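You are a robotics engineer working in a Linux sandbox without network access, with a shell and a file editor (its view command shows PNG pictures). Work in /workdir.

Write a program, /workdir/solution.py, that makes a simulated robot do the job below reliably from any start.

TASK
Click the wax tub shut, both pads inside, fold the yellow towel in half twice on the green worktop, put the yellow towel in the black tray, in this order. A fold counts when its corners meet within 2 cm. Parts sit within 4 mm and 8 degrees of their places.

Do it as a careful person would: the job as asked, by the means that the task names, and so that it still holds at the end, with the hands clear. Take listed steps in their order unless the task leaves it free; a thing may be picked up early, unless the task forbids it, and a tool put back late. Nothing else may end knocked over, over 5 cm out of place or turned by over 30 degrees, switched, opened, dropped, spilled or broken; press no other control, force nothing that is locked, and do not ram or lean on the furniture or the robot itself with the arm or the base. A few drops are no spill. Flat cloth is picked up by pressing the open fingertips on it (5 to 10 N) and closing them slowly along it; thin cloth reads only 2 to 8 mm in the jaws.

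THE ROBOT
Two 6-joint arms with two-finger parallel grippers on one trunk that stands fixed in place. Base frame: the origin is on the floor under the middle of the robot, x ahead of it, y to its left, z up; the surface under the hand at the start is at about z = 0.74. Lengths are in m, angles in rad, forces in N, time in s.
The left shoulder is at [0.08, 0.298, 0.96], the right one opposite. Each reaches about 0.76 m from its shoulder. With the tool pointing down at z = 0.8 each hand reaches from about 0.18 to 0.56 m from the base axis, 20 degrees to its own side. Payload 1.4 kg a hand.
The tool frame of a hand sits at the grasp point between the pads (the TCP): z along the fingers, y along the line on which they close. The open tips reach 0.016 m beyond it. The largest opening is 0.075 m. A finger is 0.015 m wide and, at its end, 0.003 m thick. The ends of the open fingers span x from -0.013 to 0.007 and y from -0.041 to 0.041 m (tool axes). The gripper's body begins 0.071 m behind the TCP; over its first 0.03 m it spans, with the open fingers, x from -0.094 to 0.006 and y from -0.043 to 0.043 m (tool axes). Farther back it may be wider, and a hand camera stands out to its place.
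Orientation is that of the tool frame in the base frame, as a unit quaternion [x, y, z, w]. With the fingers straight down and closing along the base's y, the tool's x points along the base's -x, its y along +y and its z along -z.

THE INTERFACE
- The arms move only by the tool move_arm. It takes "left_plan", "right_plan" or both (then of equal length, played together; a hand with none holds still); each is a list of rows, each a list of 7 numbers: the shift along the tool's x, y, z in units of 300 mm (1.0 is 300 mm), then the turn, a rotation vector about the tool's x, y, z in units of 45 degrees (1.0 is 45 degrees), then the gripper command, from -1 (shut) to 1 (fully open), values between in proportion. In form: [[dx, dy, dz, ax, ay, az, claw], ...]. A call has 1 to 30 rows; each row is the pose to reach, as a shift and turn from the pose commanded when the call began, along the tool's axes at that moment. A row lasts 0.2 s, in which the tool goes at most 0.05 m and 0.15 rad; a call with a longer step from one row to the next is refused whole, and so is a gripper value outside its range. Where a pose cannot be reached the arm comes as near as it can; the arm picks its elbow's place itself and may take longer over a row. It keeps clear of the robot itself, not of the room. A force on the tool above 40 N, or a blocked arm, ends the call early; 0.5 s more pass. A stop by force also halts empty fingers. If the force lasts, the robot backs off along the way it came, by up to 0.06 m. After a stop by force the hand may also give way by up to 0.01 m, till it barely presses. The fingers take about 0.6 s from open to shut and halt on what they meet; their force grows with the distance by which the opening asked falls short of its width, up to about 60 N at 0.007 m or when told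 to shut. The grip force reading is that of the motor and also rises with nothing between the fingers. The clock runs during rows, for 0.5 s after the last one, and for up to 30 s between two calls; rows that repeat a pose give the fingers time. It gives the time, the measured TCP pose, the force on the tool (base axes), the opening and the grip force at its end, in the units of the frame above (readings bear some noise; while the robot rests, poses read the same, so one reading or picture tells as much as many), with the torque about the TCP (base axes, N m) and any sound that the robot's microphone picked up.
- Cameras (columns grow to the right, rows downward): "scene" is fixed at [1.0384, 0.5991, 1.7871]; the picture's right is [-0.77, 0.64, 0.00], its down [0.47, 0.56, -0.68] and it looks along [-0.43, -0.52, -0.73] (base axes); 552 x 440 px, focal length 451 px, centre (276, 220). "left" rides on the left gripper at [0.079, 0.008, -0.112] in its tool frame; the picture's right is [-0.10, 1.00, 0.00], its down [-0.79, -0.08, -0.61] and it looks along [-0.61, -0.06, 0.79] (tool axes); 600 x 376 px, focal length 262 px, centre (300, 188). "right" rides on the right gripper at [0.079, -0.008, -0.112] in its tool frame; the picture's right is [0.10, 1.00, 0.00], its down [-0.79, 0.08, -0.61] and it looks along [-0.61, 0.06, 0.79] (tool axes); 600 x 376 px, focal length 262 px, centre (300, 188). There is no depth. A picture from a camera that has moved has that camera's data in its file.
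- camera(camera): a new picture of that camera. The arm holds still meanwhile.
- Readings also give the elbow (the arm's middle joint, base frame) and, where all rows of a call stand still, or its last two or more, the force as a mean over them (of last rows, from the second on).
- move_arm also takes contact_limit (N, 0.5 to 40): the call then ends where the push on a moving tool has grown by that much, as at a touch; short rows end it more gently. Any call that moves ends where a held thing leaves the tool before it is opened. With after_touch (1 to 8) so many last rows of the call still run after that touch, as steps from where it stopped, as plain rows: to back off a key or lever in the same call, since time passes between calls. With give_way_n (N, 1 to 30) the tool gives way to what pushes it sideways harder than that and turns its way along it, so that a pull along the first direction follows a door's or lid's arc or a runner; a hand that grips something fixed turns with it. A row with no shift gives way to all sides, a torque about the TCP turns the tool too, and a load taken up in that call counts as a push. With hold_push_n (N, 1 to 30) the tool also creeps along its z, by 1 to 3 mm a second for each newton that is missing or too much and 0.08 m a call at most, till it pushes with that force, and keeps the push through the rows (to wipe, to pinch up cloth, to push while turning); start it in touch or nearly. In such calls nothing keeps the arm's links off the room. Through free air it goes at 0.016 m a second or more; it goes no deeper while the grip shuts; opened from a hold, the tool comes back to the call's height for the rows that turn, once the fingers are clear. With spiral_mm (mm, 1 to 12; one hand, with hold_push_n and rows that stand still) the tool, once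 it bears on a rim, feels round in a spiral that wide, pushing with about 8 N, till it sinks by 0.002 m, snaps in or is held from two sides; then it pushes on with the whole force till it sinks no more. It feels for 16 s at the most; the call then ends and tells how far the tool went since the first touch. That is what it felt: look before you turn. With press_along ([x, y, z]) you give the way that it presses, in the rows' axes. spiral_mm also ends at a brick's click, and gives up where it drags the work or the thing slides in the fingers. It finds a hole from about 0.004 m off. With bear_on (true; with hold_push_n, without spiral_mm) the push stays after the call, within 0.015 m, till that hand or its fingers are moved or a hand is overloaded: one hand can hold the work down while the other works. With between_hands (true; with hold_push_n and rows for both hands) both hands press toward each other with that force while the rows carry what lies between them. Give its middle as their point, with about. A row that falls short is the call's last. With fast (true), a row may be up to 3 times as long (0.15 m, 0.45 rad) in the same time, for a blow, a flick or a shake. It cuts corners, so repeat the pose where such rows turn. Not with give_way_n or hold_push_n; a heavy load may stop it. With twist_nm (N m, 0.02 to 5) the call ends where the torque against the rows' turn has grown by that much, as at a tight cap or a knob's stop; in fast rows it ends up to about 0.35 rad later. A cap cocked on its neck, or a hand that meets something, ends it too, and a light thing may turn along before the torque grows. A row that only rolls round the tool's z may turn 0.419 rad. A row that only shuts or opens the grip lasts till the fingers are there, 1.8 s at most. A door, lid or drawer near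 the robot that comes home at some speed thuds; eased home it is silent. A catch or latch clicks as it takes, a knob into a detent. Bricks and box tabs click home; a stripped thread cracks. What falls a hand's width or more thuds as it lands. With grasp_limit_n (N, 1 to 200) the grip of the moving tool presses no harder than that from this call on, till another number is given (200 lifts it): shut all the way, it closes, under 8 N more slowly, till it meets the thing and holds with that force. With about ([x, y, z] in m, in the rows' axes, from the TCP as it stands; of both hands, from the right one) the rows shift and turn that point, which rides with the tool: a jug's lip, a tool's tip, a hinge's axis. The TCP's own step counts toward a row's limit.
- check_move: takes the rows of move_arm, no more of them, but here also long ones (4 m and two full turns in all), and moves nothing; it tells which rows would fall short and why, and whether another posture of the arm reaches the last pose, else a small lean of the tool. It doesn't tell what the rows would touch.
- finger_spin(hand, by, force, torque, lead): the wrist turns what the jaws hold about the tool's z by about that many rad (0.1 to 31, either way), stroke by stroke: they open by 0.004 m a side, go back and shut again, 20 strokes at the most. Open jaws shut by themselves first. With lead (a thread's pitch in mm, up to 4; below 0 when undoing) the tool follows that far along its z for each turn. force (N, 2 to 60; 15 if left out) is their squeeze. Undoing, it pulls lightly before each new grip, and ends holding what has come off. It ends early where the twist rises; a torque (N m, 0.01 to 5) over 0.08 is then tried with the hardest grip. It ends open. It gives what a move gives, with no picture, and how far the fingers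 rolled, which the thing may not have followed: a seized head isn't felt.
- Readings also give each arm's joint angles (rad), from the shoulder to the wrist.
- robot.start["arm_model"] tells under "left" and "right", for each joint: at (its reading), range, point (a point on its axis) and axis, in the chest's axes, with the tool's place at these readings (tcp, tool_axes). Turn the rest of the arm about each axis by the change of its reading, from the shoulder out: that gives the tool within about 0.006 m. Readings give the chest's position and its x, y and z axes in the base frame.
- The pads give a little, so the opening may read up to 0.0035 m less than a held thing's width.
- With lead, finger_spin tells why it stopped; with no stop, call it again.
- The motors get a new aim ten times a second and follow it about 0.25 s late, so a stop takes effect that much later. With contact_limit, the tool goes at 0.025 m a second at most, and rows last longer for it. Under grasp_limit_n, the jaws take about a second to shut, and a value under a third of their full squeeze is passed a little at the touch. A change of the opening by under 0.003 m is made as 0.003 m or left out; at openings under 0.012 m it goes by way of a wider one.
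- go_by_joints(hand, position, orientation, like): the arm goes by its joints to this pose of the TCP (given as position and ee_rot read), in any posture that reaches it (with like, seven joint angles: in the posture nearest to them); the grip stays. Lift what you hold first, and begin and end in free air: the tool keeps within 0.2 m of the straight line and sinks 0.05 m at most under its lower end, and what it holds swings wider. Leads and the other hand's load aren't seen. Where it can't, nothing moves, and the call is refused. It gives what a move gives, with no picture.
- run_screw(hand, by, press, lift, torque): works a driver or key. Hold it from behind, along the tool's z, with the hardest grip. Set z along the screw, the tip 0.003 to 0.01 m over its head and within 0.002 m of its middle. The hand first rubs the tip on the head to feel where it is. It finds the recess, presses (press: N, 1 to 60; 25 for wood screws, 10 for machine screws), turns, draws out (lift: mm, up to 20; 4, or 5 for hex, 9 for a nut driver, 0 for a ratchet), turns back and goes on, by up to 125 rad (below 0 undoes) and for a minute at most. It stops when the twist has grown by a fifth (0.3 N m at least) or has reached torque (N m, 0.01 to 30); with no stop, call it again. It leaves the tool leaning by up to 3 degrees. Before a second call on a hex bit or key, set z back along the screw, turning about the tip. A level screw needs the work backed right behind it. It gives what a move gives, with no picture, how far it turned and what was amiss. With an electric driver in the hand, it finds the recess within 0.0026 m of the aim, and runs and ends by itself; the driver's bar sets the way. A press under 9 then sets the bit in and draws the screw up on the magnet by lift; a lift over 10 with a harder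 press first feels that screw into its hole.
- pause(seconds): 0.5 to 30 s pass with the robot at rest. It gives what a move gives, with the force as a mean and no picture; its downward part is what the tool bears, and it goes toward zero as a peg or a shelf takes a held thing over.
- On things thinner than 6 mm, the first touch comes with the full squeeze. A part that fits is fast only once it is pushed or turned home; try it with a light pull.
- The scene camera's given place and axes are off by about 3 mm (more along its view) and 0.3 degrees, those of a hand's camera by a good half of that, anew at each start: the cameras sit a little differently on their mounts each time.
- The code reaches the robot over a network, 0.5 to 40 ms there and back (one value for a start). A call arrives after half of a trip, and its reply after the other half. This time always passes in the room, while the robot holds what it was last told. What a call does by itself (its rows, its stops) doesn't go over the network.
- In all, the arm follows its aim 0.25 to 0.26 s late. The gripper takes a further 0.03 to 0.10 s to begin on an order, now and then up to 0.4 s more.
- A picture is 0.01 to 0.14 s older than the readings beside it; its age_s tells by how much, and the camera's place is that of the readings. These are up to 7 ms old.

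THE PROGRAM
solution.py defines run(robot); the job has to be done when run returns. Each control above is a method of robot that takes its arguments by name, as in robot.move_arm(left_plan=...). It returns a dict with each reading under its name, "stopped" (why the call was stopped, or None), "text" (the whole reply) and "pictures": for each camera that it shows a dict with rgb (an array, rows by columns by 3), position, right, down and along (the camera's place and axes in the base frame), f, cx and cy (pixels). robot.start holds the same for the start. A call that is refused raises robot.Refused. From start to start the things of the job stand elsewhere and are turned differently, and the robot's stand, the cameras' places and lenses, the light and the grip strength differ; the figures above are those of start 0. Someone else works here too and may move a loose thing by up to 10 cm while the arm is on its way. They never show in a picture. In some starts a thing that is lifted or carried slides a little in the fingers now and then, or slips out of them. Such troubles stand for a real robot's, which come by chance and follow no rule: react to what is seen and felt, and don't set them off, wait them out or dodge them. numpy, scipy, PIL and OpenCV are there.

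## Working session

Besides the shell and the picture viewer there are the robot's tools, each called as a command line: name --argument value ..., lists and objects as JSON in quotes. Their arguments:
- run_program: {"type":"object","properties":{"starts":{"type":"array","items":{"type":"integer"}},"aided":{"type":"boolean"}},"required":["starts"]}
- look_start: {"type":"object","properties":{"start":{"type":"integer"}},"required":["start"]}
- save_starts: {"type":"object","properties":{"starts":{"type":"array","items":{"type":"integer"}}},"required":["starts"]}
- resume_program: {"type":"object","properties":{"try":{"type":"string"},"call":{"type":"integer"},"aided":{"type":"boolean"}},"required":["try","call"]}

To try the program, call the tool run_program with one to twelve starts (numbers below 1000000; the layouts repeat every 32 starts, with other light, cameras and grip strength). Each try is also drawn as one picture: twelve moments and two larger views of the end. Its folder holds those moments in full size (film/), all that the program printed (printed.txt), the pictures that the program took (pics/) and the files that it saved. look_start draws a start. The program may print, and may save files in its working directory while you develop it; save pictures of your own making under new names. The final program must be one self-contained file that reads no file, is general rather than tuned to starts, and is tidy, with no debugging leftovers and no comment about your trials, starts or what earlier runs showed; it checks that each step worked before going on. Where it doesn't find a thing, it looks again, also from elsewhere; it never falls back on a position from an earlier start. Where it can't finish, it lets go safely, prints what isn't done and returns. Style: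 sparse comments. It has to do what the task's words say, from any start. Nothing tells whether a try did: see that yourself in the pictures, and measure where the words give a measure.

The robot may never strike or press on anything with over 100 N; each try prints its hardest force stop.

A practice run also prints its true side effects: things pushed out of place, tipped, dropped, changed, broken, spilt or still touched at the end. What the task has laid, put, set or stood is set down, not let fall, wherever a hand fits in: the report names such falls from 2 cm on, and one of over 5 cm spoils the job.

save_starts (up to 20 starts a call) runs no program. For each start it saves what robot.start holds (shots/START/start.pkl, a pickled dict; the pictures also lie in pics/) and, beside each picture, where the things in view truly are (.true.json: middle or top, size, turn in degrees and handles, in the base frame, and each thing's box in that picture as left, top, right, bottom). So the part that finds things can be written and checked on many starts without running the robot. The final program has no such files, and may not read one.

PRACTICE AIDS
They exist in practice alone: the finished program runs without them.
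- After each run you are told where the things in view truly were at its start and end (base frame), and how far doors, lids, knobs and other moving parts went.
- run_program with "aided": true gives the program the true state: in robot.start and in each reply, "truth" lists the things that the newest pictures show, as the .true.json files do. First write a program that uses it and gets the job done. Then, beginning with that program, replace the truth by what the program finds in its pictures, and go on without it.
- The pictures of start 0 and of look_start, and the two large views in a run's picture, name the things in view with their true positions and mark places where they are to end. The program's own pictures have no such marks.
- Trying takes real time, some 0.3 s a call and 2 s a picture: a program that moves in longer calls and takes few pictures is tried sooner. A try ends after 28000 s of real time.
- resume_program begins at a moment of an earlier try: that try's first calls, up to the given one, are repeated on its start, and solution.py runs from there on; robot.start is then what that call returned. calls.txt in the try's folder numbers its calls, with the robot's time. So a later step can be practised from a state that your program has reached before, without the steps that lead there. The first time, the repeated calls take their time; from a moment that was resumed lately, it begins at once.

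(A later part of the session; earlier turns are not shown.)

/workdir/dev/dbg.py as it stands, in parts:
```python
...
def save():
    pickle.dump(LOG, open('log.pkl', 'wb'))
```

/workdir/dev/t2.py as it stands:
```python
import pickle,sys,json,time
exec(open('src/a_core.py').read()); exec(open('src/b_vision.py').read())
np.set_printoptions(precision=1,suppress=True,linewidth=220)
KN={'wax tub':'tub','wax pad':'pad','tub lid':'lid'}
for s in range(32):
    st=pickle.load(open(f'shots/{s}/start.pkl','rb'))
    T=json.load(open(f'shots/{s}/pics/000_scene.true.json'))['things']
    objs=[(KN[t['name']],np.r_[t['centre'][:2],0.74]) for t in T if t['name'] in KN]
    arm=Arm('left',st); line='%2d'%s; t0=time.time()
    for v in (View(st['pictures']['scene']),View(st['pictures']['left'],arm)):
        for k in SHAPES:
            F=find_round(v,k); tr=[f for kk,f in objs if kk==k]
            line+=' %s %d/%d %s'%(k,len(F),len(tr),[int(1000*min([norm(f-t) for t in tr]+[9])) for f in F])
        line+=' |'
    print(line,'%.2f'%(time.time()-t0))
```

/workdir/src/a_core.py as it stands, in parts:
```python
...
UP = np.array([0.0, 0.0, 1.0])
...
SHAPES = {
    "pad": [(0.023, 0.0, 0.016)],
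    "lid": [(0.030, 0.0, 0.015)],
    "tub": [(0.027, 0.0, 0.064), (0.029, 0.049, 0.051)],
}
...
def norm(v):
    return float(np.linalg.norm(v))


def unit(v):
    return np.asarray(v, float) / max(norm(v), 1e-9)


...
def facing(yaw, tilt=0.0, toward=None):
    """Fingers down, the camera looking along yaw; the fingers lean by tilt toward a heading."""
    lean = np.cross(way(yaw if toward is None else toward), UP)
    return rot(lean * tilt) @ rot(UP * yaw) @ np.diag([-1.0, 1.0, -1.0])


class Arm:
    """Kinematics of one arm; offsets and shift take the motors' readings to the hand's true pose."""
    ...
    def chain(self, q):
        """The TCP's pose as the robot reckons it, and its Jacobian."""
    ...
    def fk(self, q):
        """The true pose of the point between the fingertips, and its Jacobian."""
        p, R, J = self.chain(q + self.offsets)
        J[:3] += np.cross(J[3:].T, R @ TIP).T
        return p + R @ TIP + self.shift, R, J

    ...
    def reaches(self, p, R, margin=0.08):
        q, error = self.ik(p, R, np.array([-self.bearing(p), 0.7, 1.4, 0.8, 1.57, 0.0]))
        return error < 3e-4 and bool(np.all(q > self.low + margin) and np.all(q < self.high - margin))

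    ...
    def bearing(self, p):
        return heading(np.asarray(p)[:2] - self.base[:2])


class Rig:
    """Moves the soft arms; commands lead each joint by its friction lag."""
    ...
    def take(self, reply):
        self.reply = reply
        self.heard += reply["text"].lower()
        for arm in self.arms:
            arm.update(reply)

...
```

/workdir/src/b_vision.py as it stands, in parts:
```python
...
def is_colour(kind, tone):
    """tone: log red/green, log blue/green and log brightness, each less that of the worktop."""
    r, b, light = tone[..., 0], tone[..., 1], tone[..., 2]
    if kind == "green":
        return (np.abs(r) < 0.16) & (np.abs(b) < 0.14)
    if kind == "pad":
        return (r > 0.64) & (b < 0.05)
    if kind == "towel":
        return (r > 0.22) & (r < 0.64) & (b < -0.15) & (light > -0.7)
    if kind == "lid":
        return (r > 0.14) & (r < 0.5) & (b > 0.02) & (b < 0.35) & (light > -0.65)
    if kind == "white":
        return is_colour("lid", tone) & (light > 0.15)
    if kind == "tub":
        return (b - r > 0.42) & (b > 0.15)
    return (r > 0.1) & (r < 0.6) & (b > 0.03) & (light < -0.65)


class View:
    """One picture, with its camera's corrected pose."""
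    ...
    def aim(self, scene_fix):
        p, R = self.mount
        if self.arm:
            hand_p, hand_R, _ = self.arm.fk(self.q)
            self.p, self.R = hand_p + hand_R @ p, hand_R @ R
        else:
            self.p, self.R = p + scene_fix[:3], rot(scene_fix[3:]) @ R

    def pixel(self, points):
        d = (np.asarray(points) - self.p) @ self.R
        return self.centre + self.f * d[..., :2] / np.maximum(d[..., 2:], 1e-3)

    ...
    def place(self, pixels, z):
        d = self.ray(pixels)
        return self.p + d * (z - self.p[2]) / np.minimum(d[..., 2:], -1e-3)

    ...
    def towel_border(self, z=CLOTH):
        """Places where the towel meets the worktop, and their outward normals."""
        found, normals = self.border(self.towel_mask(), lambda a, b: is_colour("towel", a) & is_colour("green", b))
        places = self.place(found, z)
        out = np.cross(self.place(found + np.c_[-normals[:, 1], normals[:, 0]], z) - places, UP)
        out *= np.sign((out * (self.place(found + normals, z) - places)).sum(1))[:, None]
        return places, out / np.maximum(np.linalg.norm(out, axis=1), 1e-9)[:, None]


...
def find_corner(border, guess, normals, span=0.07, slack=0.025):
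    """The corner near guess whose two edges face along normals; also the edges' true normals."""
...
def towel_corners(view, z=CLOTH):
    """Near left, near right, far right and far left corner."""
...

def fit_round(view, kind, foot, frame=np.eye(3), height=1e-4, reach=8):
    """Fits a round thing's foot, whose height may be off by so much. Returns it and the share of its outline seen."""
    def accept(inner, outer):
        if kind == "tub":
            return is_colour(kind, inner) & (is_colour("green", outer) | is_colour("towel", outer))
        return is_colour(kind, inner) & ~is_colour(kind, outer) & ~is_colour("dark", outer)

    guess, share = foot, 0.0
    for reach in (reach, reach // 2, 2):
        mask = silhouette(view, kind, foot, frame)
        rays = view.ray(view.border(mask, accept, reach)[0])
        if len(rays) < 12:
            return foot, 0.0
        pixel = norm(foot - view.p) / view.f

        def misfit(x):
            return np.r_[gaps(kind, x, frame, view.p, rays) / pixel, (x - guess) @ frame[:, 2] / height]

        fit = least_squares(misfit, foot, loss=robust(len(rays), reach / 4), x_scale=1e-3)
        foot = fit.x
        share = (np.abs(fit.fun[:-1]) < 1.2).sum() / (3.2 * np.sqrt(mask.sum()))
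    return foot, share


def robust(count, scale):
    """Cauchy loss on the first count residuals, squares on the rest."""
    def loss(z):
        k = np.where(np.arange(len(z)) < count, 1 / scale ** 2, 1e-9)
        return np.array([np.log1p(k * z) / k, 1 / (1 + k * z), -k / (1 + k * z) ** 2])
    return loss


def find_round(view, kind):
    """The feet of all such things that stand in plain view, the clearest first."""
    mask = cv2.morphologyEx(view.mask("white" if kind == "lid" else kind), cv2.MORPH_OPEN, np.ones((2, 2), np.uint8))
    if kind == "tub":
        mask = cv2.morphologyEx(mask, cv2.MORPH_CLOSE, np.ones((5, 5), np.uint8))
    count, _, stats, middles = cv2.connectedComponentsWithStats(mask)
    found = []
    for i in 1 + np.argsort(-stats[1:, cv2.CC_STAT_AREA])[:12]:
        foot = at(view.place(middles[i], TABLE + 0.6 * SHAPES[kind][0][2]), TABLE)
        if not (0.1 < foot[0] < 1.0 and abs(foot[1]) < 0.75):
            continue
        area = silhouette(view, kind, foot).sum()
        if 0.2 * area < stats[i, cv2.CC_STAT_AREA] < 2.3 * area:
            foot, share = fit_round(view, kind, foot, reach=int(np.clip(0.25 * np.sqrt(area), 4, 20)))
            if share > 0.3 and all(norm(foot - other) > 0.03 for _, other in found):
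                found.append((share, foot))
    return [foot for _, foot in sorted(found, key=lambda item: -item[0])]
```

View /workdir/dev/v.png

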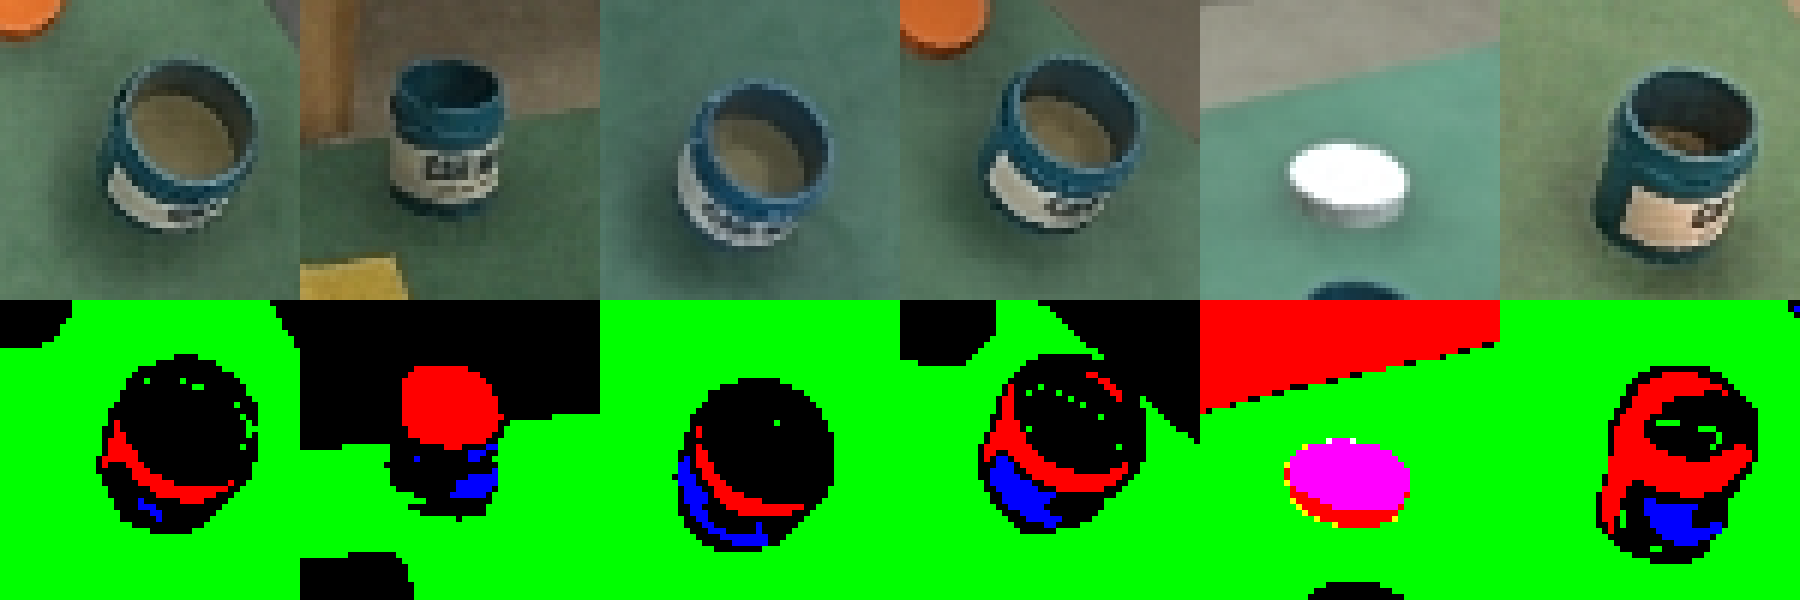

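```bash
cd /workdir && python3 - <<'EOF'
s=open('src/b_vision.py').read()
s=s.replace('''def fit_round(view, kind, foot, frame=np.eye(3), height=1e-4, reach=8):''','''def fit_round(view, kind, foot, frame=np.eye(3), height=1e-4, reach=8, aloft=False):''')
s=s.replace('''        if kind == "tub":
            return is_colour(kind, inner) & (is_colour("green", outer) | is_colour("towel", outer))
        return is_colour(kind, inner) & ~is_colour(kind, outer) & ~is_colour("dark", outer)
''','''        ground = is_colour("green", outer) | is_colour("towel", outer)
        if kind == "tub":
            return ground & ~is_colour("green", inner) & ~is_colour("towel", inner) & ~is_colour("pad", inner)
        return is_colour(kind, inner) & (~is_colour(kind, outer) & ~is_colour("dark", outer) if aloft else ground)
''')
s=s.replace('''    for i in 1 + np.argsort(-stats[1:, cv2.CC_STAT_AREA])[:12]:
''','''    for i in 1 + np.flatnonzero(stats[1:, cv2.CC_STAT_AREA] > 15):
''').replace("    count, _, stats, middles = cv2.connectedComponentsWithStats(mask)\n    found","    stats, middles = cv2.connectedComponentsWithStats(mask)[2:]\n    found")
s=s.replace("if 0.2 * area <","if (0.06 if kind == \"tub\" else 0.25) * area <").replace("np.clip(0.25 * np.sqrt(area), 4, 20)","np.clip(0.35 * np.sqrt(area), 4, 24)")
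s=s.replace('''            if share > 0.3 and all(norm(foot - other) > 0.03 for _, other in found):
                found.append((share, foot))
    return [foot for _, foot in sorted(found, key=lambda item: -item[0])]
''','''            found.append((share, foot))
    feet = []
    for share, foot in sorted(found, key=lambda item: -item[0]):
        if share > 0.35 and all(norm(foot - other) > 0.035 for other in feet):
            feet.append(foot)
    return feet
''')
s+='''

def calibrate(rig, views, corners):
    """Fits the arms' joint offsets and the scene camera's pose so that all views agree on where things lie."""
    spread = np.array([0.007, 0.007, 0.009, 0.06, 0.03, 0.03, 0.0025, 0.0025, 0.0025])
    marks = [("corner", corner) for corner in corners]
    marks += [(kind, foot) for kind in SHAPES for foot in find_round(views[0], kind)]
    prior = np.r_[spread, spread, [0.004] * 3, [0.006] * 3, np.full(2 * len(marks), 0.1)]
    upright = np.array([0.0, 0.25, 1.6, 1.3, 1.57, 0.0])

    def apply(x):
        for arm, part in zip(rig.arms, (x[:9], x[9:18])):
            arm.offsets = part[:6]
            arm.shift = part[6:] + arm.chain(upright)[0] - arm.chain(upright + part[:6])[0]
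        rig.scene_fix = x[18:24]
        for view in views:
            view.aim(rig.scene_fix)
        return np.array([place for _, place in marks]) + np.c_[x[24:].reshape(-1, 2), np.zeros(len(marks))]

    def misfit(x):
        places = apply(x)
        return np.concatenate([(view.pixel(places[i]) - pixel) * weight for view, i, pixel, weight in seen] + [x / prior])

    x = np.zeros(len(prior))
    for slack in (0.06, 0.02, 0.012):
        places, seen = apply(x), []
        ahead, left = unit(places[3] - places[0]), unit(places[0] - places[1])
        for view in views:
            border = view.towel_border()
            for i, normals in enumerate(([-ahead, left], [-ahead, -left], [ahead, -left], [ahead, left])):
                found = find_corner(border, places[i], normals, 0.06 + slack, slack)
                if found:
                    blur = np.hypot(0.5, 0.002 * view.f / norm(found[0] - view.p))
                    seen.append((view, i, view.pixel(found[0]), 1 / blur))
            for kind in SHAPES if slack < 0.05 else ():
                for foot in find_round(view, kind):
                    seen += [(view, i, view.pixel(foot), 1.5) for i in range(4, len(marks))
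                             if marks[i][0] == kind and norm(foot - places[i]) < slack]
        x = least_squares(misfit, x, loss=robust(2 * len(seen), slack * 150), x_scale=prior, max_nfev=15).x
    errors = np.linalg.norm(misfit(x)[:2 * len(seen)].reshape(-1, 2), axis=1)
    return [sum(view.arm is arm and error < 2.5 for (view, *_), error in zip(seen, errors)) for arm in rig.arms], apply(x)
'''
open('src/b_vision.py','w').write(s)
EOF
python3 dev/t2.py | grep -v 'pad 2/2 [^|]* lid 1/1 [^|]* tub 1/1 [^|]*| pad [12]/2 [^|]* lid [01]/1 [^|]* tub [01]/1'
cat > dev/t4.py <<'EOF'
import pickle,sys,json,time,types
exec(open('src/a_core.py').read()); exec(open('src/b_vision.py').read())
np.set_printoptions(precision=1,suppress=True,linewidth=220)
KN={'wax tub':'tub','wax pad':'pad','tub lid':'lid'}
def load(s,run='007'):
    L=pickle.load(open(f'runs/{run}_start{s}/log.pkl','rb')); st=pickle.load(open(f'shots/{s}/start.pkl','rb'))
    rig=Rig(types.SimpleNamespace(start=st)); V={'left':[],'right':[],'scene':[]}
    for l in L:
        if l[0]=='move': rig.take(l[1])
        if l[0]=='pic': V[l[1]].append(View(l[2],getattr(rig,l[1],None)))
    T=json.load(open(f'shots/{s}/pics/000_scene.true.json'))['things']
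    return rig,V,T
if __name__=='__main__':
  for s in (2,9,30):
    rig,V,T=load(s); C=np.array([t for t in T if 'towel' in t['name']][0]['own_corners'])
    full=None
    for sel in (range(22),(1,3,6),(5,7,8),(9,11,12),(13,15,14),(17,19)):
        rig.scene_fix*=0; V['scene'][0].aim(np.zeros(6)); t0=time.time()
        views=V['scene'][:1]+[V[n][i] for n in ('left','right') for i in sel]
        n,P=calibrate(rig,views,towel_corners(views[0]))
        poses={a:np.array([a.fk(v.q)[0] for v in V[a.name]]) for a in rig.arms}
        full=full or poses
        print(s,n,'%.1fs'%(time.time()-t0),'corner err',np.array([(p-C[np.argmin(np.linalg.norm(C-p,axis=1))])[:2] for p in P[:4]]).ravel()*1000)
        for a in rig.arms:
            d=(poses[a]-full[a])*1000
            print('     ',a.name,np.degrees(a.offsets).round(2).tolist(),(a.shift-(a.chain(np.array([0.0, 0.25, 1.6, 1.3, 1.57, 0.0]))[0]-a.chain(np.array([0.0, 0.25, 1.6, 1.3, 1.57, 0.0])+a.offsets)[0]))*1000,'vs full',d.mean(0),d.std(0))
EOF
python3 dev/t4.py
```

```text
 4 pad 2/2 [9, 9] lid 1/1 [12] tub 1/1 [8] | pad 0/2 [] lid 1/1 [12] tub 1/1 [18] | 0.09
31 pad 2/2 [5, 5] lid 1/1 [5] tub 1/1 [11] | pad 0/2 [] lid 1/1 [20] tub 1/1 [13] | 0.08
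2 [np.int64(83), np.int64(74)] 9.0s corner err [-2.4  0.5 -1.6 -4.4  0.5 -4.   0.3  0.4]
      left [0.51, 0.0, 0.81, 2.5, 1.44, 2.37] [-2.6  4.1  3.2] vs full [0. 0. 0.] [0. 0. 0.]
      right [-0.33, 0.63, -0.12, -0.18, -1.69, -1.51] [ 2.3 -3.1  0.2] vs full [0. 0. 0.] [0. 0. 0.]
2 [np.int64(15), np.int64(9)] 1.8s corner err [ 1.3 -2.3  1.2 -2.9  4.7 -1.6  1.9 -0.5]
      left [0.12, -0.26, 0.39, 3.38, 1.33, 1.89] [-0.2  1.5  2.7] vs full [ 3.8 -2.1 -0.8] [0.4 0.6 0.5]
      right [-0.25, 0.37, -0.08, -0.74, -1.2, -1.47] [ 0.1 -1.  -2.2] vs full [-1.6  2.5 -1.6] [0.2 0.5 0.7]
2 [np.int64(12), np.int64(11)] 1.9s corner err [-1.8 -0.8 -3.6 -2.6 -2.8 -3.8 -1.7 -2.3]
      left [0.39, -0.48, 0.1, 3.7, 1.09, 1.97] [-0.1  0.5  1.3] vs full [ 4.  -3.5 -2.2] [0.5 0.3 0.8]
      right [0.17, -0.05, -0.18, 0.68, -1.8, -0.6] [ 1.2 -0.2 -1.8] vs full [-0.9  2.4 -2.7] [0.5 0.8 1.1]
2 [np.int64(18), np.int64(12)] 1.7s corner err [ 0.4 -2.3 -2.2 -4.1  1.4 -5.6  3.8 -4.5]
      left [-0.04, 0.41, 0.18, 2.43, 1.21, 1.42] [-1.1  3.3  0.6] vs full [ 2.5 -1.8 -2.5] [0.3 1.  0.8]
      right [-0.16, 0.4, 0.02, -0.42, -1.16, -0.87] [ 1.  -2.4 -1. ] vs full [-1.2  0.6 -0.8] [0.2 0.3 0.4]
2 [np.int64(13), np.int64(11)] 1.6s corner err [-1.4 -1.6 -0.8 -2.9  0.  -3.2 -1.7 -0.9]
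      left [0.29, 0.07, 0.44, 2.82, 1.25, 2.15] [-0.8  1.2  1. ] vs full [ 2.2 -3.  -2.4] [0.2 0.4 0.1]
      right [-0.23, -0.32, 0.07, 0.33, -1.66, -1.38] [ 1.3 -0.8 -0.6] vs full [ 0.1  2.  -1.1] [0.3 0.4 1.4]
2 [np.int64(9), np.int64(6)] 1.3s corner err [-0.4 -0.7 -2.6 -1.6 -0.1 -3.1  1.6 -3.5]
      left [0.0, 0.13, 0.08, 3.27, 1.33, 1.41] [-0.8  0.4  2.2] vs full [ 3.5 -3.9 -1.3] [0.4 0.8 0.2]
      right [-0.08, -0.16, -0.06, 0.73, -1.22, -1.01] [ 1.3  0.  -0.4] vs full [-0.1  2.4 -1.1] [0.3 0.6 1.3]
9 [np.int64(74), np.int64(73)] 9.2s corner err [-5.9  2.5 -2.4 -2.6 -0.   1.4 -0.7  5.8]
      left [-0.38, 0.02, 0.66, 3.39, 0.0, 0.55] [-2.7  4.4  2.8] vs full [0. 0. 0.] [0. 0. 0.]
      right [-0.72, 0.27, 0.31, -3.77, -3.04, -0.44] [ 0.8 -5.  -1.2] vs full [0. 0. 0.] [0. 0. 0.]
9 [np.int64(15), np.int64(11)] 2.0s corner err [-5.   1.3 -2.1 -0.7  1.3  3.1 -2.4  4.3]
      left [-0.31, 0.21, 0.15, 4.22, -0.13, 0.72] [-0.6  2.   1.9] vs full [ 1.9 -2.2 -1.5] [0.4 0.2 0.5]
      right [-0.52, 0.06, -0.34, -3.17, -2.74, -0.42] [-0.6 -2.8 -0.6] vs full [-0.3  2.8  0.9] [0.4 0.4 0.5]
9 [np.int64(12), np.int64(9)] 1.5s corner err [-4.   1.3 -2.9  1.1 -0.4  2.9 -2.4  3.6]
      left [0.01, 0.28, 0.13, 3.68, 0.22, 0.83] [-0.4  1.3  1.1] vs full [ 2.1 -3.6 -1.7] [0.5 0.6 0.4]
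      right [-0.26, 0.39, 0.01, -3.52, -2.1, -0.11] [-0.1 -2.1 -2. ] vs full [-0.7  3.1 -0.5] [0.3 0.7 0.3]
9 [np.int64(13), np.int64(14)] 1.8s corner err [-2.5  3.4 -1.7  0.3  1.3  2.9  1.2  3.2]
      left [-0.42, 0.3, -0.33, 3.36, 0.1, 0.46] [-0.7  0.7  1.4] vs full [ 2.7 -4.8 -0.9] [0.7 1.  0.6]
      right [-0.39, 0.3, -0.36, -3.63, -2.82, 0.24] [-0.4 -1.3 -0.8] vs full [-1.2  4.6  0.7] [0.6 0.6 0.4]
9 [np.int64(13), np.int64(12)] 2.1s corner err [ -5.6   0.2  -5.9  -1.6 -11.3  -1.9  -7.5   2.5]
      left [0.01, -0.06, 0.55, 4.38, -0.08, 0.53] [-0.2  0.7  2.5] vs full [ 2.4 -3.2 -1.1] [0.3 1.1 0.6]
      right [0.02, -0.02, -0.11, -2.15, -2.71, 0.54] [ 0.7 -1.2 -1. ] vs full [-0.4  2.7 -0.5] [0.6 1.5 0.7]
9 [np.int64(8), np.int64(6)] 1.6s corner err [-3.9  2.6 -0.9  2.7  2.   5.3 -0.7  3.6]
      left [0.13, 0.18, 0.12, 3.57, 1.26, 0.6] [-1.3  0.5  1.9] vs full [ 2.1 -4.5 -0.1] [0.5 0.9 0.4]
      right [-0.43, 0.25, -0.21, -3.66, -2.62, -0.23] [ 0.8 -1.3 -0.6] vs full [0.4 4.6 1. ] [0.4 0.6 0.4]
30 [np.int64(81), np.int64(64)] 8.4s corner err [-2.4  1.  -1.1 -0.6 -1.4  1.5  0.5  3.3]
      left [0.03, 0.18, 0.85, 2.69, 0.53, -0.64] [1.1 0.1 1.2] vs full [0. 0. 0.] [0. 0. 0.]
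      right [0.11, 0.37, 0.16, -1.43, -0.02, 4.24] [-1.5 -0.1 -0.1] vs full [0. 0. 0.] [0. 0. 0.]
30 [np.int64(12), np.int64(8)] 1.7s corner err [-2.1  1.6  0.4  0.1 -1.2  0.7  1.4  1.3]
      left [-0.12, 0.27, 0.26, 3.32, 0.32, -0.92] [ 0.6 -0.2  1.7] vs full [ 0.2 -0.6  0.2] [0.3 0.2 0.2]
      right [0.05, 0.09, 0.01, -0.98, 0.07, 4.17] [-1.   0.5  0.3] vs full [1.2 0.3 0.3] [0.2 0.1 0.4]
30 [np.int64(10), np.int64(6)] 1.5s corner err [-1.9  1.3  0.9 -0.9 -1.   1.4  1.1  0.6]
      left [-0.08, -0.04, -0.02, 3.44, 0.68, -1.06] [ 0.  -0.  -0.4] vs full [ 0.7 -0.8 -1.7] [0.5 0.4 0.4]
      right [-0.19, 0.01, 0.02, -1.17, 0.05, 3.76] [-0.   0.1 -0.4] vs full [ 2.7  0.2 -0.1] [0.3 0.4 0.5]
30 [np.int64(13), np.int64(10)] 1.7s corner err [-2.5  0.1 -2.2  0.3 -2.6 -0.  -1.7  0.5]
      left [-0.1, 0.25, 0.21, 3.21, 0.2, -1.03] [ 0.3 -0.1  0.2] vs full [-0.1 -0.7 -1.3] [0.3 0.3 0.2]
      right [-0.2, -0.04, -0.0, -0.08, -0.41, 3.78] [0.  0.2 1.9] vs full [ 2.5 -0.8  0.9] [0.3 0.7 1. ]
30 [np.int64(11), np.int64(13)] 1.7s corner err [-2.4  0.9  0.  -0.9 -1.3  1.2 -1.4  2.3]
      left [0.18, -0.0, 0.22, 3.16, -0.07, -0.26] [ 0.1 -0.2 -0.8] vs full [-0.7 -0.8 -2.3] [0.6 0.2 0.4]
      right [-0.1, 0.28, 0.15, -0.96, 0.01, 3.92] [-0.   0.3  0.1] vs full [ 2.  -0.1 -0.1] [0.3 0.3 0.3]
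30 [np.int64(10), np.int64(4)] 1.2s corner err [-2.1  0.4 -2.7 -0.5 -2.6  1.  -1.3  0.5]
      left [-0.14, -0.02, 0.11, 3.44, 0.65, -0.85] [ 1.  -0.2 -0.3] vs full [ 1.4 -0.7 -1.7] [0.5 0.4 0.3]
      right [-0.14, 0.05, 0.03, -0.48, -0.12, 3.61] [-0.7  0.2  0.5] vs full [ 1.9 -0.4 -0. ] [0.3 0.5 0.7]
```

```bash
cd /workdir && python3 - <<'EOF'
s=open('src/b_vision.py').read()
s=s.replace('''        return places, out / np.maximum(np.linalg.norm(out, axis=1), 1e-9)[:, None]
''','''        out /= np.maximum(np.linalg.norm(out, axis=1), 1e-9)[:, None]
        # An edge that faces away shows its top, one that faces the camera its bottom.
        places = self.place(found, z + HALF * np.sign((out * (places - self.p)).sum(1, keepdims=True)))
        places[:, 2] = z
        return places, out
''')
open('src/b_vision.py','w').write(s)
EOF
cat > dev/t5.py <<'EOF'
exec(open('dev/t4.py').read().split("if __name__")[0])
data=[load(s) for s in (2,9,30)]
for HALF,CL in ((0,.744),(.002,.744),(.003,.744),(.004,.744),(.003,.743)):
  for s,(rig,V,T) in zip((2,9,30),data):
    CLOTH=CL; View.towel_border.__defaults__=(CL,)
    C=np.array([t for t in T if 'towel' in t['name']][0]['own_corners'])
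    rig.scene_fix*=0; V['scene'][0].aim(np.zeros(6))
    views=V['scene'][:1]+[V[n][i] for n in ('left','right') for i in range(0,22,2)]
    n,P=calibrate(rig,views,towel_corners(views[0],CL))
    up=np.array([0.0, 0.25, 1.6, 1.3, 1.57, 0.0])
    ahead, left = unit(P[3] - P[0]), unit(P[0] - P[1]); E=[]
    for v in views[1:]:
        b=v.towel_border()
        for i, normals in enumerate(([-ahead, left], [-ahead, -left], [ahead, -left], [ahead, left])):
            f=find_corner(b,P[i],normals,.07,.012)
            if f: E.append(norm(f[0]-P[i]))
    print(HALF,CL,s,'res %.2f'%(np.median(E)*1000),'corner err',np.array([(p-C[np.argmin(np.linalg.norm(C-p,axis=1))])[:2] for p in P[:4]]).ravel()*1000,[(a.shift-(a.chain(up)[0]-a.chain(up+a.offsets)[0]))*1000 for a in rig.arms])
EOF
python3 dev/t5.py
```

```text
0 0.744 2 res 1.81 corner err [-2.   0.1 -0.2 -4.2  1.3 -2.7 -0.7  0.4] [array([-2.6,  4. ,  2.6]), array([ 2.5, -3.1,  0.1])]
0 0.744 9 res 1.90 corner err [-4.4  0.9 -2.5 -2.2 -3.3  0.3 -0.9  2.9] [array([-2.3,  2.1,  1.6]), array([ 1.5, -2.7, -0.8])]
0 0.744 30 res 1.81 corner err [-1.9  0.7 -0.6 -1.3 -0.8  1.5 -0.   2.6] [array([1.2, 0.5, 1.7]), array([-1.7, -0.3, -0.1])]
0.002 0.744 2 res 1.88 corner err [-0.7 -2.6  0.9 -3.2 -0.1 -1.8 -2.2 -2. ] [array([-2.1,  3.2,  3. ]), array([ 2.2, -2.5,  0.2])]
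0.002 0.744 9 res 1.77 corner err [-2.9 -0.9 -1.5 -0.7 -4.3  1.8 -2.1  1. ] [array([-2.2,  2. ,  1.7]), array([ 1.5, -2.6, -0.8])]
0.002 0.744 30 res 1.74 corner err [-0.7 -1.2 -0.6  0.  -2.6  1.9 -1.5  0.3] [array([1.4, 0.2, 1.8]), array([-2. , -0.1,  0.6])]
0.003 0.744 2 res 2.01 corner err [ 0.1 -3.7  1.6 -2.8 -0.7 -1.2 -3.  -2.9] [array([-2. ,  3.2,  2.9]), array([ 2.2, -2.6,  0.5])]
0.003 0.744 9 res 1.81 corner err [-1.9 -2.  -0.9  0.3 -4.9  2.7 -2.7  0. ] [array([-2.3,  1.8,  1.7]), array([ 1.6, -2.4, -1. ])]
0.003 0.744 30 res 1.96 corner err [-0.3 -2.2 -0.2  1.1 -4.2  2.  -2.7 -1.2] [array([ 1.5, -0.2,  2. ]), array([-1.8,  0.2,  0.8])]
0.004 0.744 2 res 2.24 corner err [ 1.6 -5.1  2.5 -2.4 -1.1 -1.3 -3.5 -5.1] [array([-1.2,  2.3,  2.5]), array([ 2.2, -2.2,  0.7])]
0.004 0.744 9 res 1.95 corner err [-1.  -3.3 -0.5  1.1 -5.7  3.7 -3.7 -1. ] [array([-1.9,  1.5,  1.8]), array([ 1.3, -2.1, -0.8])]
0.004 0.744 30 res 2.23 corner err [ 0.2 -3.1 -0.2  1.9 -5.1  2.4 -3.5 -2.2] [array([ 1.5, -0.4,  2.1]), array([-1.9,  0.3,  1.2])]
0.003 0.743 2 res 2.22 corner err [ 0.1 -3.4  1.7 -2.6 -0.4 -0.9 -2.5 -2.4] [array([-2.1,  3.3,  2.7]), array([ 2.2, -2.6, -0.3])]
0.003 0.743 9 res 1.68 corner err [-2.1 -1.9 -1.   0.3 -5.   2.6 -2.6  0.3] [array([-2.1,  2. ,  1.5]), array([ 1.3, -2.6, -1.4])]
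0.003 0.743 30 res 2.02 corner err [-0.6 -1.9 -0.2  1.2 -3.9  2.3 -2.4 -0.7] [array([1.3, 0.1, 1.7]), array([-1.8, -0.1, -0.1])]
```

```bash
cd /workdir && python3 - <<'EOF'
s=open('src/b_vision.py').read()
s=s.replace('''        out /= np.maximum(np.linalg.norm(out, axis=1), 1e-9)[:, None]
        # An edge that faces away shows its top, one that faces the camera its bottom.
        places = self.place(found, z + HALF * np.sign((out * (places - self.p)).sum(1, keepdims=True)))
        places[:, 2] = z
        return places, out
''','''        return places, out / np.maximum(np.linalg.norm(out, axis=1), 1e-9)[:, None]
''')
open('src/b_vision.py','w').write(s)
EOF
cat > dev/t6.py <<'EOF'
import pickle,sys,json,time
exec(open('src/a_core.py').read()); exec(open('src/b_vision.py').read())
np.set_printoptions(precision=2,suppress=True,linewidth=220)
KN={'wax tub':'tub','wax pad':'pad','tub lid':'lid'}
for s in range(32):
    st=pickle.load(open(f'shots/{s}/start.pkl','rb'))
    T=json.load(open(f'shots/{s}/pics/000_scene.true.json'))['things']
    objs=[(KN[t['name']],np.r_[t['centre'][:2],0.74]) for t in T if t['name'] in KN]
    C=np.array([t for t in T if 'towel' in t['name']][0]['own_corners']); tray=[t for t in T if 'tray' in t['name']][0]['top']
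    arm=Arm('left',st); line='%2d'%s; tub=objs[0][1]
    for k,f in objs:
        z=.07 if k=='tub' else 0
        t=next((t for t in range(0,60,2) if arm.reaches(f+UP*z,facing(arm.bearing(f),np.radians(t))) and arm.reaches(f+UP*(z+.03),facing(arm.bearing(f),np.radians(t)))),99)
        line+=' %s %s t%2d d%3d'%(k,f[:2],t,norm(f-tub)*100)
    print(line,'towel',C.mean(0)[:2],'ymax %.2f'%C[:,1].max(),'tray',tray[:2])
EOF
python3 dev/t6.py
```

```text
 0 tub [0.52 0.42] t 2 d  0 pad [0.55 0.19] t 4 d 23 pad [0.33 0.36] t 0 d 20 lid [0.44 0.22] t 0 d 21 towel [ 0.5  -0.05] ymax 0.15 tray [0.46, -0.4]
 1 tub [0.47 0.49] t 0 d  0 pad [0.36 0.36] t 0 d 16 pad [0.52 0.24] t 0 d 24 lid [0.5  0.38] t 0 d 10 towel [0.55 0.02] ymax 0.23 tray [0.51, -0.35]
 2 tub [0.43 0.42] t 0 d  0 pad [0.54 0.41] t 4 d 11 pad [0.64 0.21] t24 d 30 lid [0.42 0.28] t 0 d 15 towel [ 0.52 -0.05] ymax 0.15 tray [0.46, -0.4]
 3 tub [0.41 0.18] t 0 d  0 pad [0.29 0.12] t 0 d 12 pad [0.63 0.2 ] t22 d 22 lid [0.52 0.33] t 0 d 18 towel [ 0.49 -0.14] ymax 0.07 tray [0.46, -0.5]
 4 tub [0.42 0.17] t 0 d  0 pad [0.6  0.21] t16 d 18 pad [0.52 0.11] t 4 d 11 lid [0.3 0.3] t 0 d 17 towel [ 0.48 -0.15] ymax 0.05 tray [0.46, -0.5]
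 5 tub [0.34 0.3 ] t 0 d  0 pad [0.53 0.32] t 0 d 18 pad [0.43 0.45] t 0 d 16 lid [0.21 0.32] t 0 d 13 towel [0.45 0.01] ymax 0.21 tray [0.36, -0.35]
 6 tub [0.39 0.37] t 0 d  0 pad [0.69 0.27] t34 d 31 pad [0.41 0.27] t 0 d  9 lid [0.44 0.18] t 0 d 19 towel [ 0.58 -0.04] ymax 0.16 tray [0.51, -0.4]
 7 tub [0.35 0.07] t 0 d  0 pad [0.6  0.16] t18 d 26 pad [0.49 0.32] t 0 d 28 lid [0.33 0.18] t 0 d 10 towel [ 0.47 -0.13] ymax 0.07 tray [0.46, -0.5]
 8 tub [0.56 0.34] t 8 d  0 pad [0.4  0.11] t 0 d 27 pad [0.49 0.16] t 0 d 18 lid [0.35 0.25] t 0 d 22 towel [ 0.51 -0.15] ymax 0.05 tray [0.46, -0.5]
 9 tub [0.34 0.31] t 0 d  0 pad [0.19 0.42] t 0 d 18 pad [0.48 0.3 ] t 0 d 14 lid [0.31 0.44] t 0 d 12 towel [0.5  0.01] ymax 0.22 tray [0.36, -0.35]
10 tub [0.26 0.14] t 0 d  0 pad [0.37 0.17] t 0 d 11 pad [0.51 0.2 ] t 0 d 25 lid [0.21 0.36] t 0 d 23 towel [ 0.5  -0.07] ymax 0.12 tray [0.36, -0.45]
11 tub [0.31 0.17] t 0 d  0 pad [0.53 0.28] t 0 d 24 pad [0.43 0.25] t 0 d 14 lid [0.47 0.45] t 0 d 31 towel [ 0.5  -0.02] ymax 0.17 tray [0.41, -0.4]
12 tub [0.29 0.42] t 0 d  0 pad [0.34 0.57] t 0 d 15 pad [0.33 0.33] t 0 d 10 lid [0.55 0.35] t 2 d 26 towel [0.48 0.05] ymax 0.24 tray [0.41, -0.3]
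13 tub [0.32 0.3 ] t 0 d  0 pad [0.53 0.48] t 6 d 27 pad [0.52 0.34] t 0 d 19 lid [0.34 0.49] t 0 d 19 towel [0.55 0.07] ymax 0.25 tray [0.46, -0.3]
14 tub [0.49 0.21] t 0 d  0 pad [0.29 0.19] t 0 d 20 pad [0.46 0.35] t 0 d 15 lid [0.32 0.31] t 0 d 20 towel [ 0.46 -0.08] ymax 0.12 tray [0.41, -0.45]
15 tub [0.27 0.19] t 0 d  0 pad [0.56 0.27] t 6 d 29 pad [0.24 0.11] t 0 d  8 lid [0.32 0.08] t 0 d 11 towel [ 0.49 -0.14] ymax 0.06 tray [0.36, -0.5]
16 tub [0.32 0.33] t 0 d  0 pad [0.62 0.38] t20 d 30 pad [0.52 0.33] t 0 d 20 lid [0.35 0.5 ] t 0 d 17 towel [0.45 0.05] ymax 0.24 tray [0.41, -0.35]
17 tub [0.53 0.26] t 2 d  0 pad [0.43 0.33] t 0 d 12 pad [0.32 0.4 ] t 0 d 25 lid [0.32 0.3 ] t 0 d 21 towel [0.54 0.04] ymax 0.23 tray [0.46, -0.35]
18 tub [0.49 0.23] t 0 d  0 pad [0.28 0.17] t 0 d 21 pad [0.48 0.42] t 0 d 19 lid [0.28 0.29] t 0 d 21 towel [ 0.46 -0.1 ] ymax 0.10 tray [0.41, -0.45]
19 tub [0.49 0.41] t 0 d  0 pad [0.66 0.24] t28 d 23 pad [0.57 0.17] t12 d 25 lid [0.39 0.11] t 0 d 30 towel [ 0.59 -0.08] ymax 0.12 tray [0.51, -0.45]
20 tub [0.35 0.29] t 0 d  0 pad [0.31 0.18] t 0 d 11 pad [0.53 0.34] t 0 d 18 lid [0.34 0.38] t 0 d  9 towel [ 0.46 -0.03] ymax 0.17 tray [0.41, -0.4]
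21 tub [0.29 0.23] t 0 d  0 pad [0.33 0.37] t 0 d 14 pad [0.63 0.33] t20 d 35 lid [0.4  0.27] t 0 d 11 towel [ 0.46 -0.04] ymax 0.16 tray [0.41, -0.4]
22 tub [0.31 0.51] t 0 d  0 pad [0.35 0.25] t 0 d 26 pad [0.49 0.42] t 0 d 20 lid [0.34 0.37] t 0 d 14 towel [0.43 0.  ] ymax 0.20 tray [0.36, -0.35]
23 tub [0.3  0.27] t 0 d  0 pad [0.51 0.29] t 0 d 20 pad [0.47 0.44] t 0 d 23 lid [0.31 0.43] t 0 d 15 towel [0.52 0.  ] ymax 0.21 tray [0.41, -0.35]
24 tub [0.5  0.21] t 0 d  0 pad [0.4  0.31] t 0 d 13 pad [0.28 0.28] t 0 d 23 lid [0.35 0.46] t 0 d 29 towel [ 0.45 -0.03] ymax 0.17 tray [0.41, -0.4]
25 tub [0.28 0.44] t 0 d  0 pad [0.26 0.35] t 0 d  8 pad [0.46 0.28] t 0 d 24 lid [0.33 0.26] t 0 d 18 towel [ 0.52 -0.03] ymax 0.17 tray [0.41, -0.4]
26 tub [0.57 0.53] t20 d  0 pad [0.43 0.48] t 0 d 14 pad [0.46 0.33] t 0 d 22 lid [0.33 0.58] t 0 d 24 towel [0.45 0.06] ymax 0.26 tray [0.41, -0.3]
27 tub [0.43 0.22] t 0 d  0 pad [0.32 0.06] t 0 d 19 pad [0.58 0.12] t16 d 17 lid [0.4  0.32] t 0 d 10 towel [ 0.51 -0.14] ymax 0.08 tray [0.41, -0.5]
28 tub [0.42 0.42] t 0 d  0 pad [0.48 0.19] t 0 d 23 pad [0.42 0.28] t 0 d 14 lid [0.34 0.19] t 0 d 24 towel [ 0.43 -0.07] ymax 0.14 tray [0.41, -0.45]
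29 tub [0.27 0.28] t 0 d  0 pad [0.36 0.34] t 0 d 11 pad [0.41 0.44] t 0 d 21 lid [0.3  0.46] t 0 d 18 towel [0.47 0.08] ymax 0.28 tray [0.36, -0.3]
30 tub [0.39 0.44] t 0 d  0 pad [0.44 0.24] t 0 d 20 pad [0.51 0.47] t 0 d 12 lid [0.35 0.27] t 0 d 17 towel [0.46 0.  ] ymax 0.20 tray [0.41, -0.35]
31 tub [0.37 0.23] t 0 d  0 pad [0.62 0.33] t18 d 27 pad [0.52 0.23] t 0 d 14 lid [0.57 0.42] t10 d 28 towel [ 0.56 -0.  ] ymax 0.20 tray [0.51, -0.4]
```

```bash
cd /workdir && ls runs/005_start2/film runs/006_start2/film | head -40; python3 -c "
from PIL import Image
import glob
f=sorted(glob.glob('runs/006_start2/film/*'))
print([Image.open(x).size for x in f])
ims=[Image.open(f[i]) for i in (2,4,7,9)]
w,h=ims[0].size
im=Image.new('RGB',(2*w,2*h))
for k,i in enumerate(ims): im.paste(i,((k%2)*w,(k//2)*h))
im.save('dev/v.png')"
```

```text
runs/005_start2/film:
00_0s.png
01_4s.png
02_11s.png
03_13s.png
04_15s.png
05_17s.png
06_21s.png
07_23s.png
08_25s.png
09_27s.png
10_31s.png
11_31s.png

runs/006_start2/film:
00_0s.png
01_0s.png
02_12s.png
03_18s.png
04_30s.png
05_36s.png
06_47s.png
07_50s.png
08_55s.png
09_56s.png
10_60s.png
11_60s.png
[(640, 400), (640, 400), (640, 400), (640, 400), (640, 400), (640, 400), (640, 400), (640, 400), (640, 400), (640, 400), (640, 400), (640, 400)]
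```

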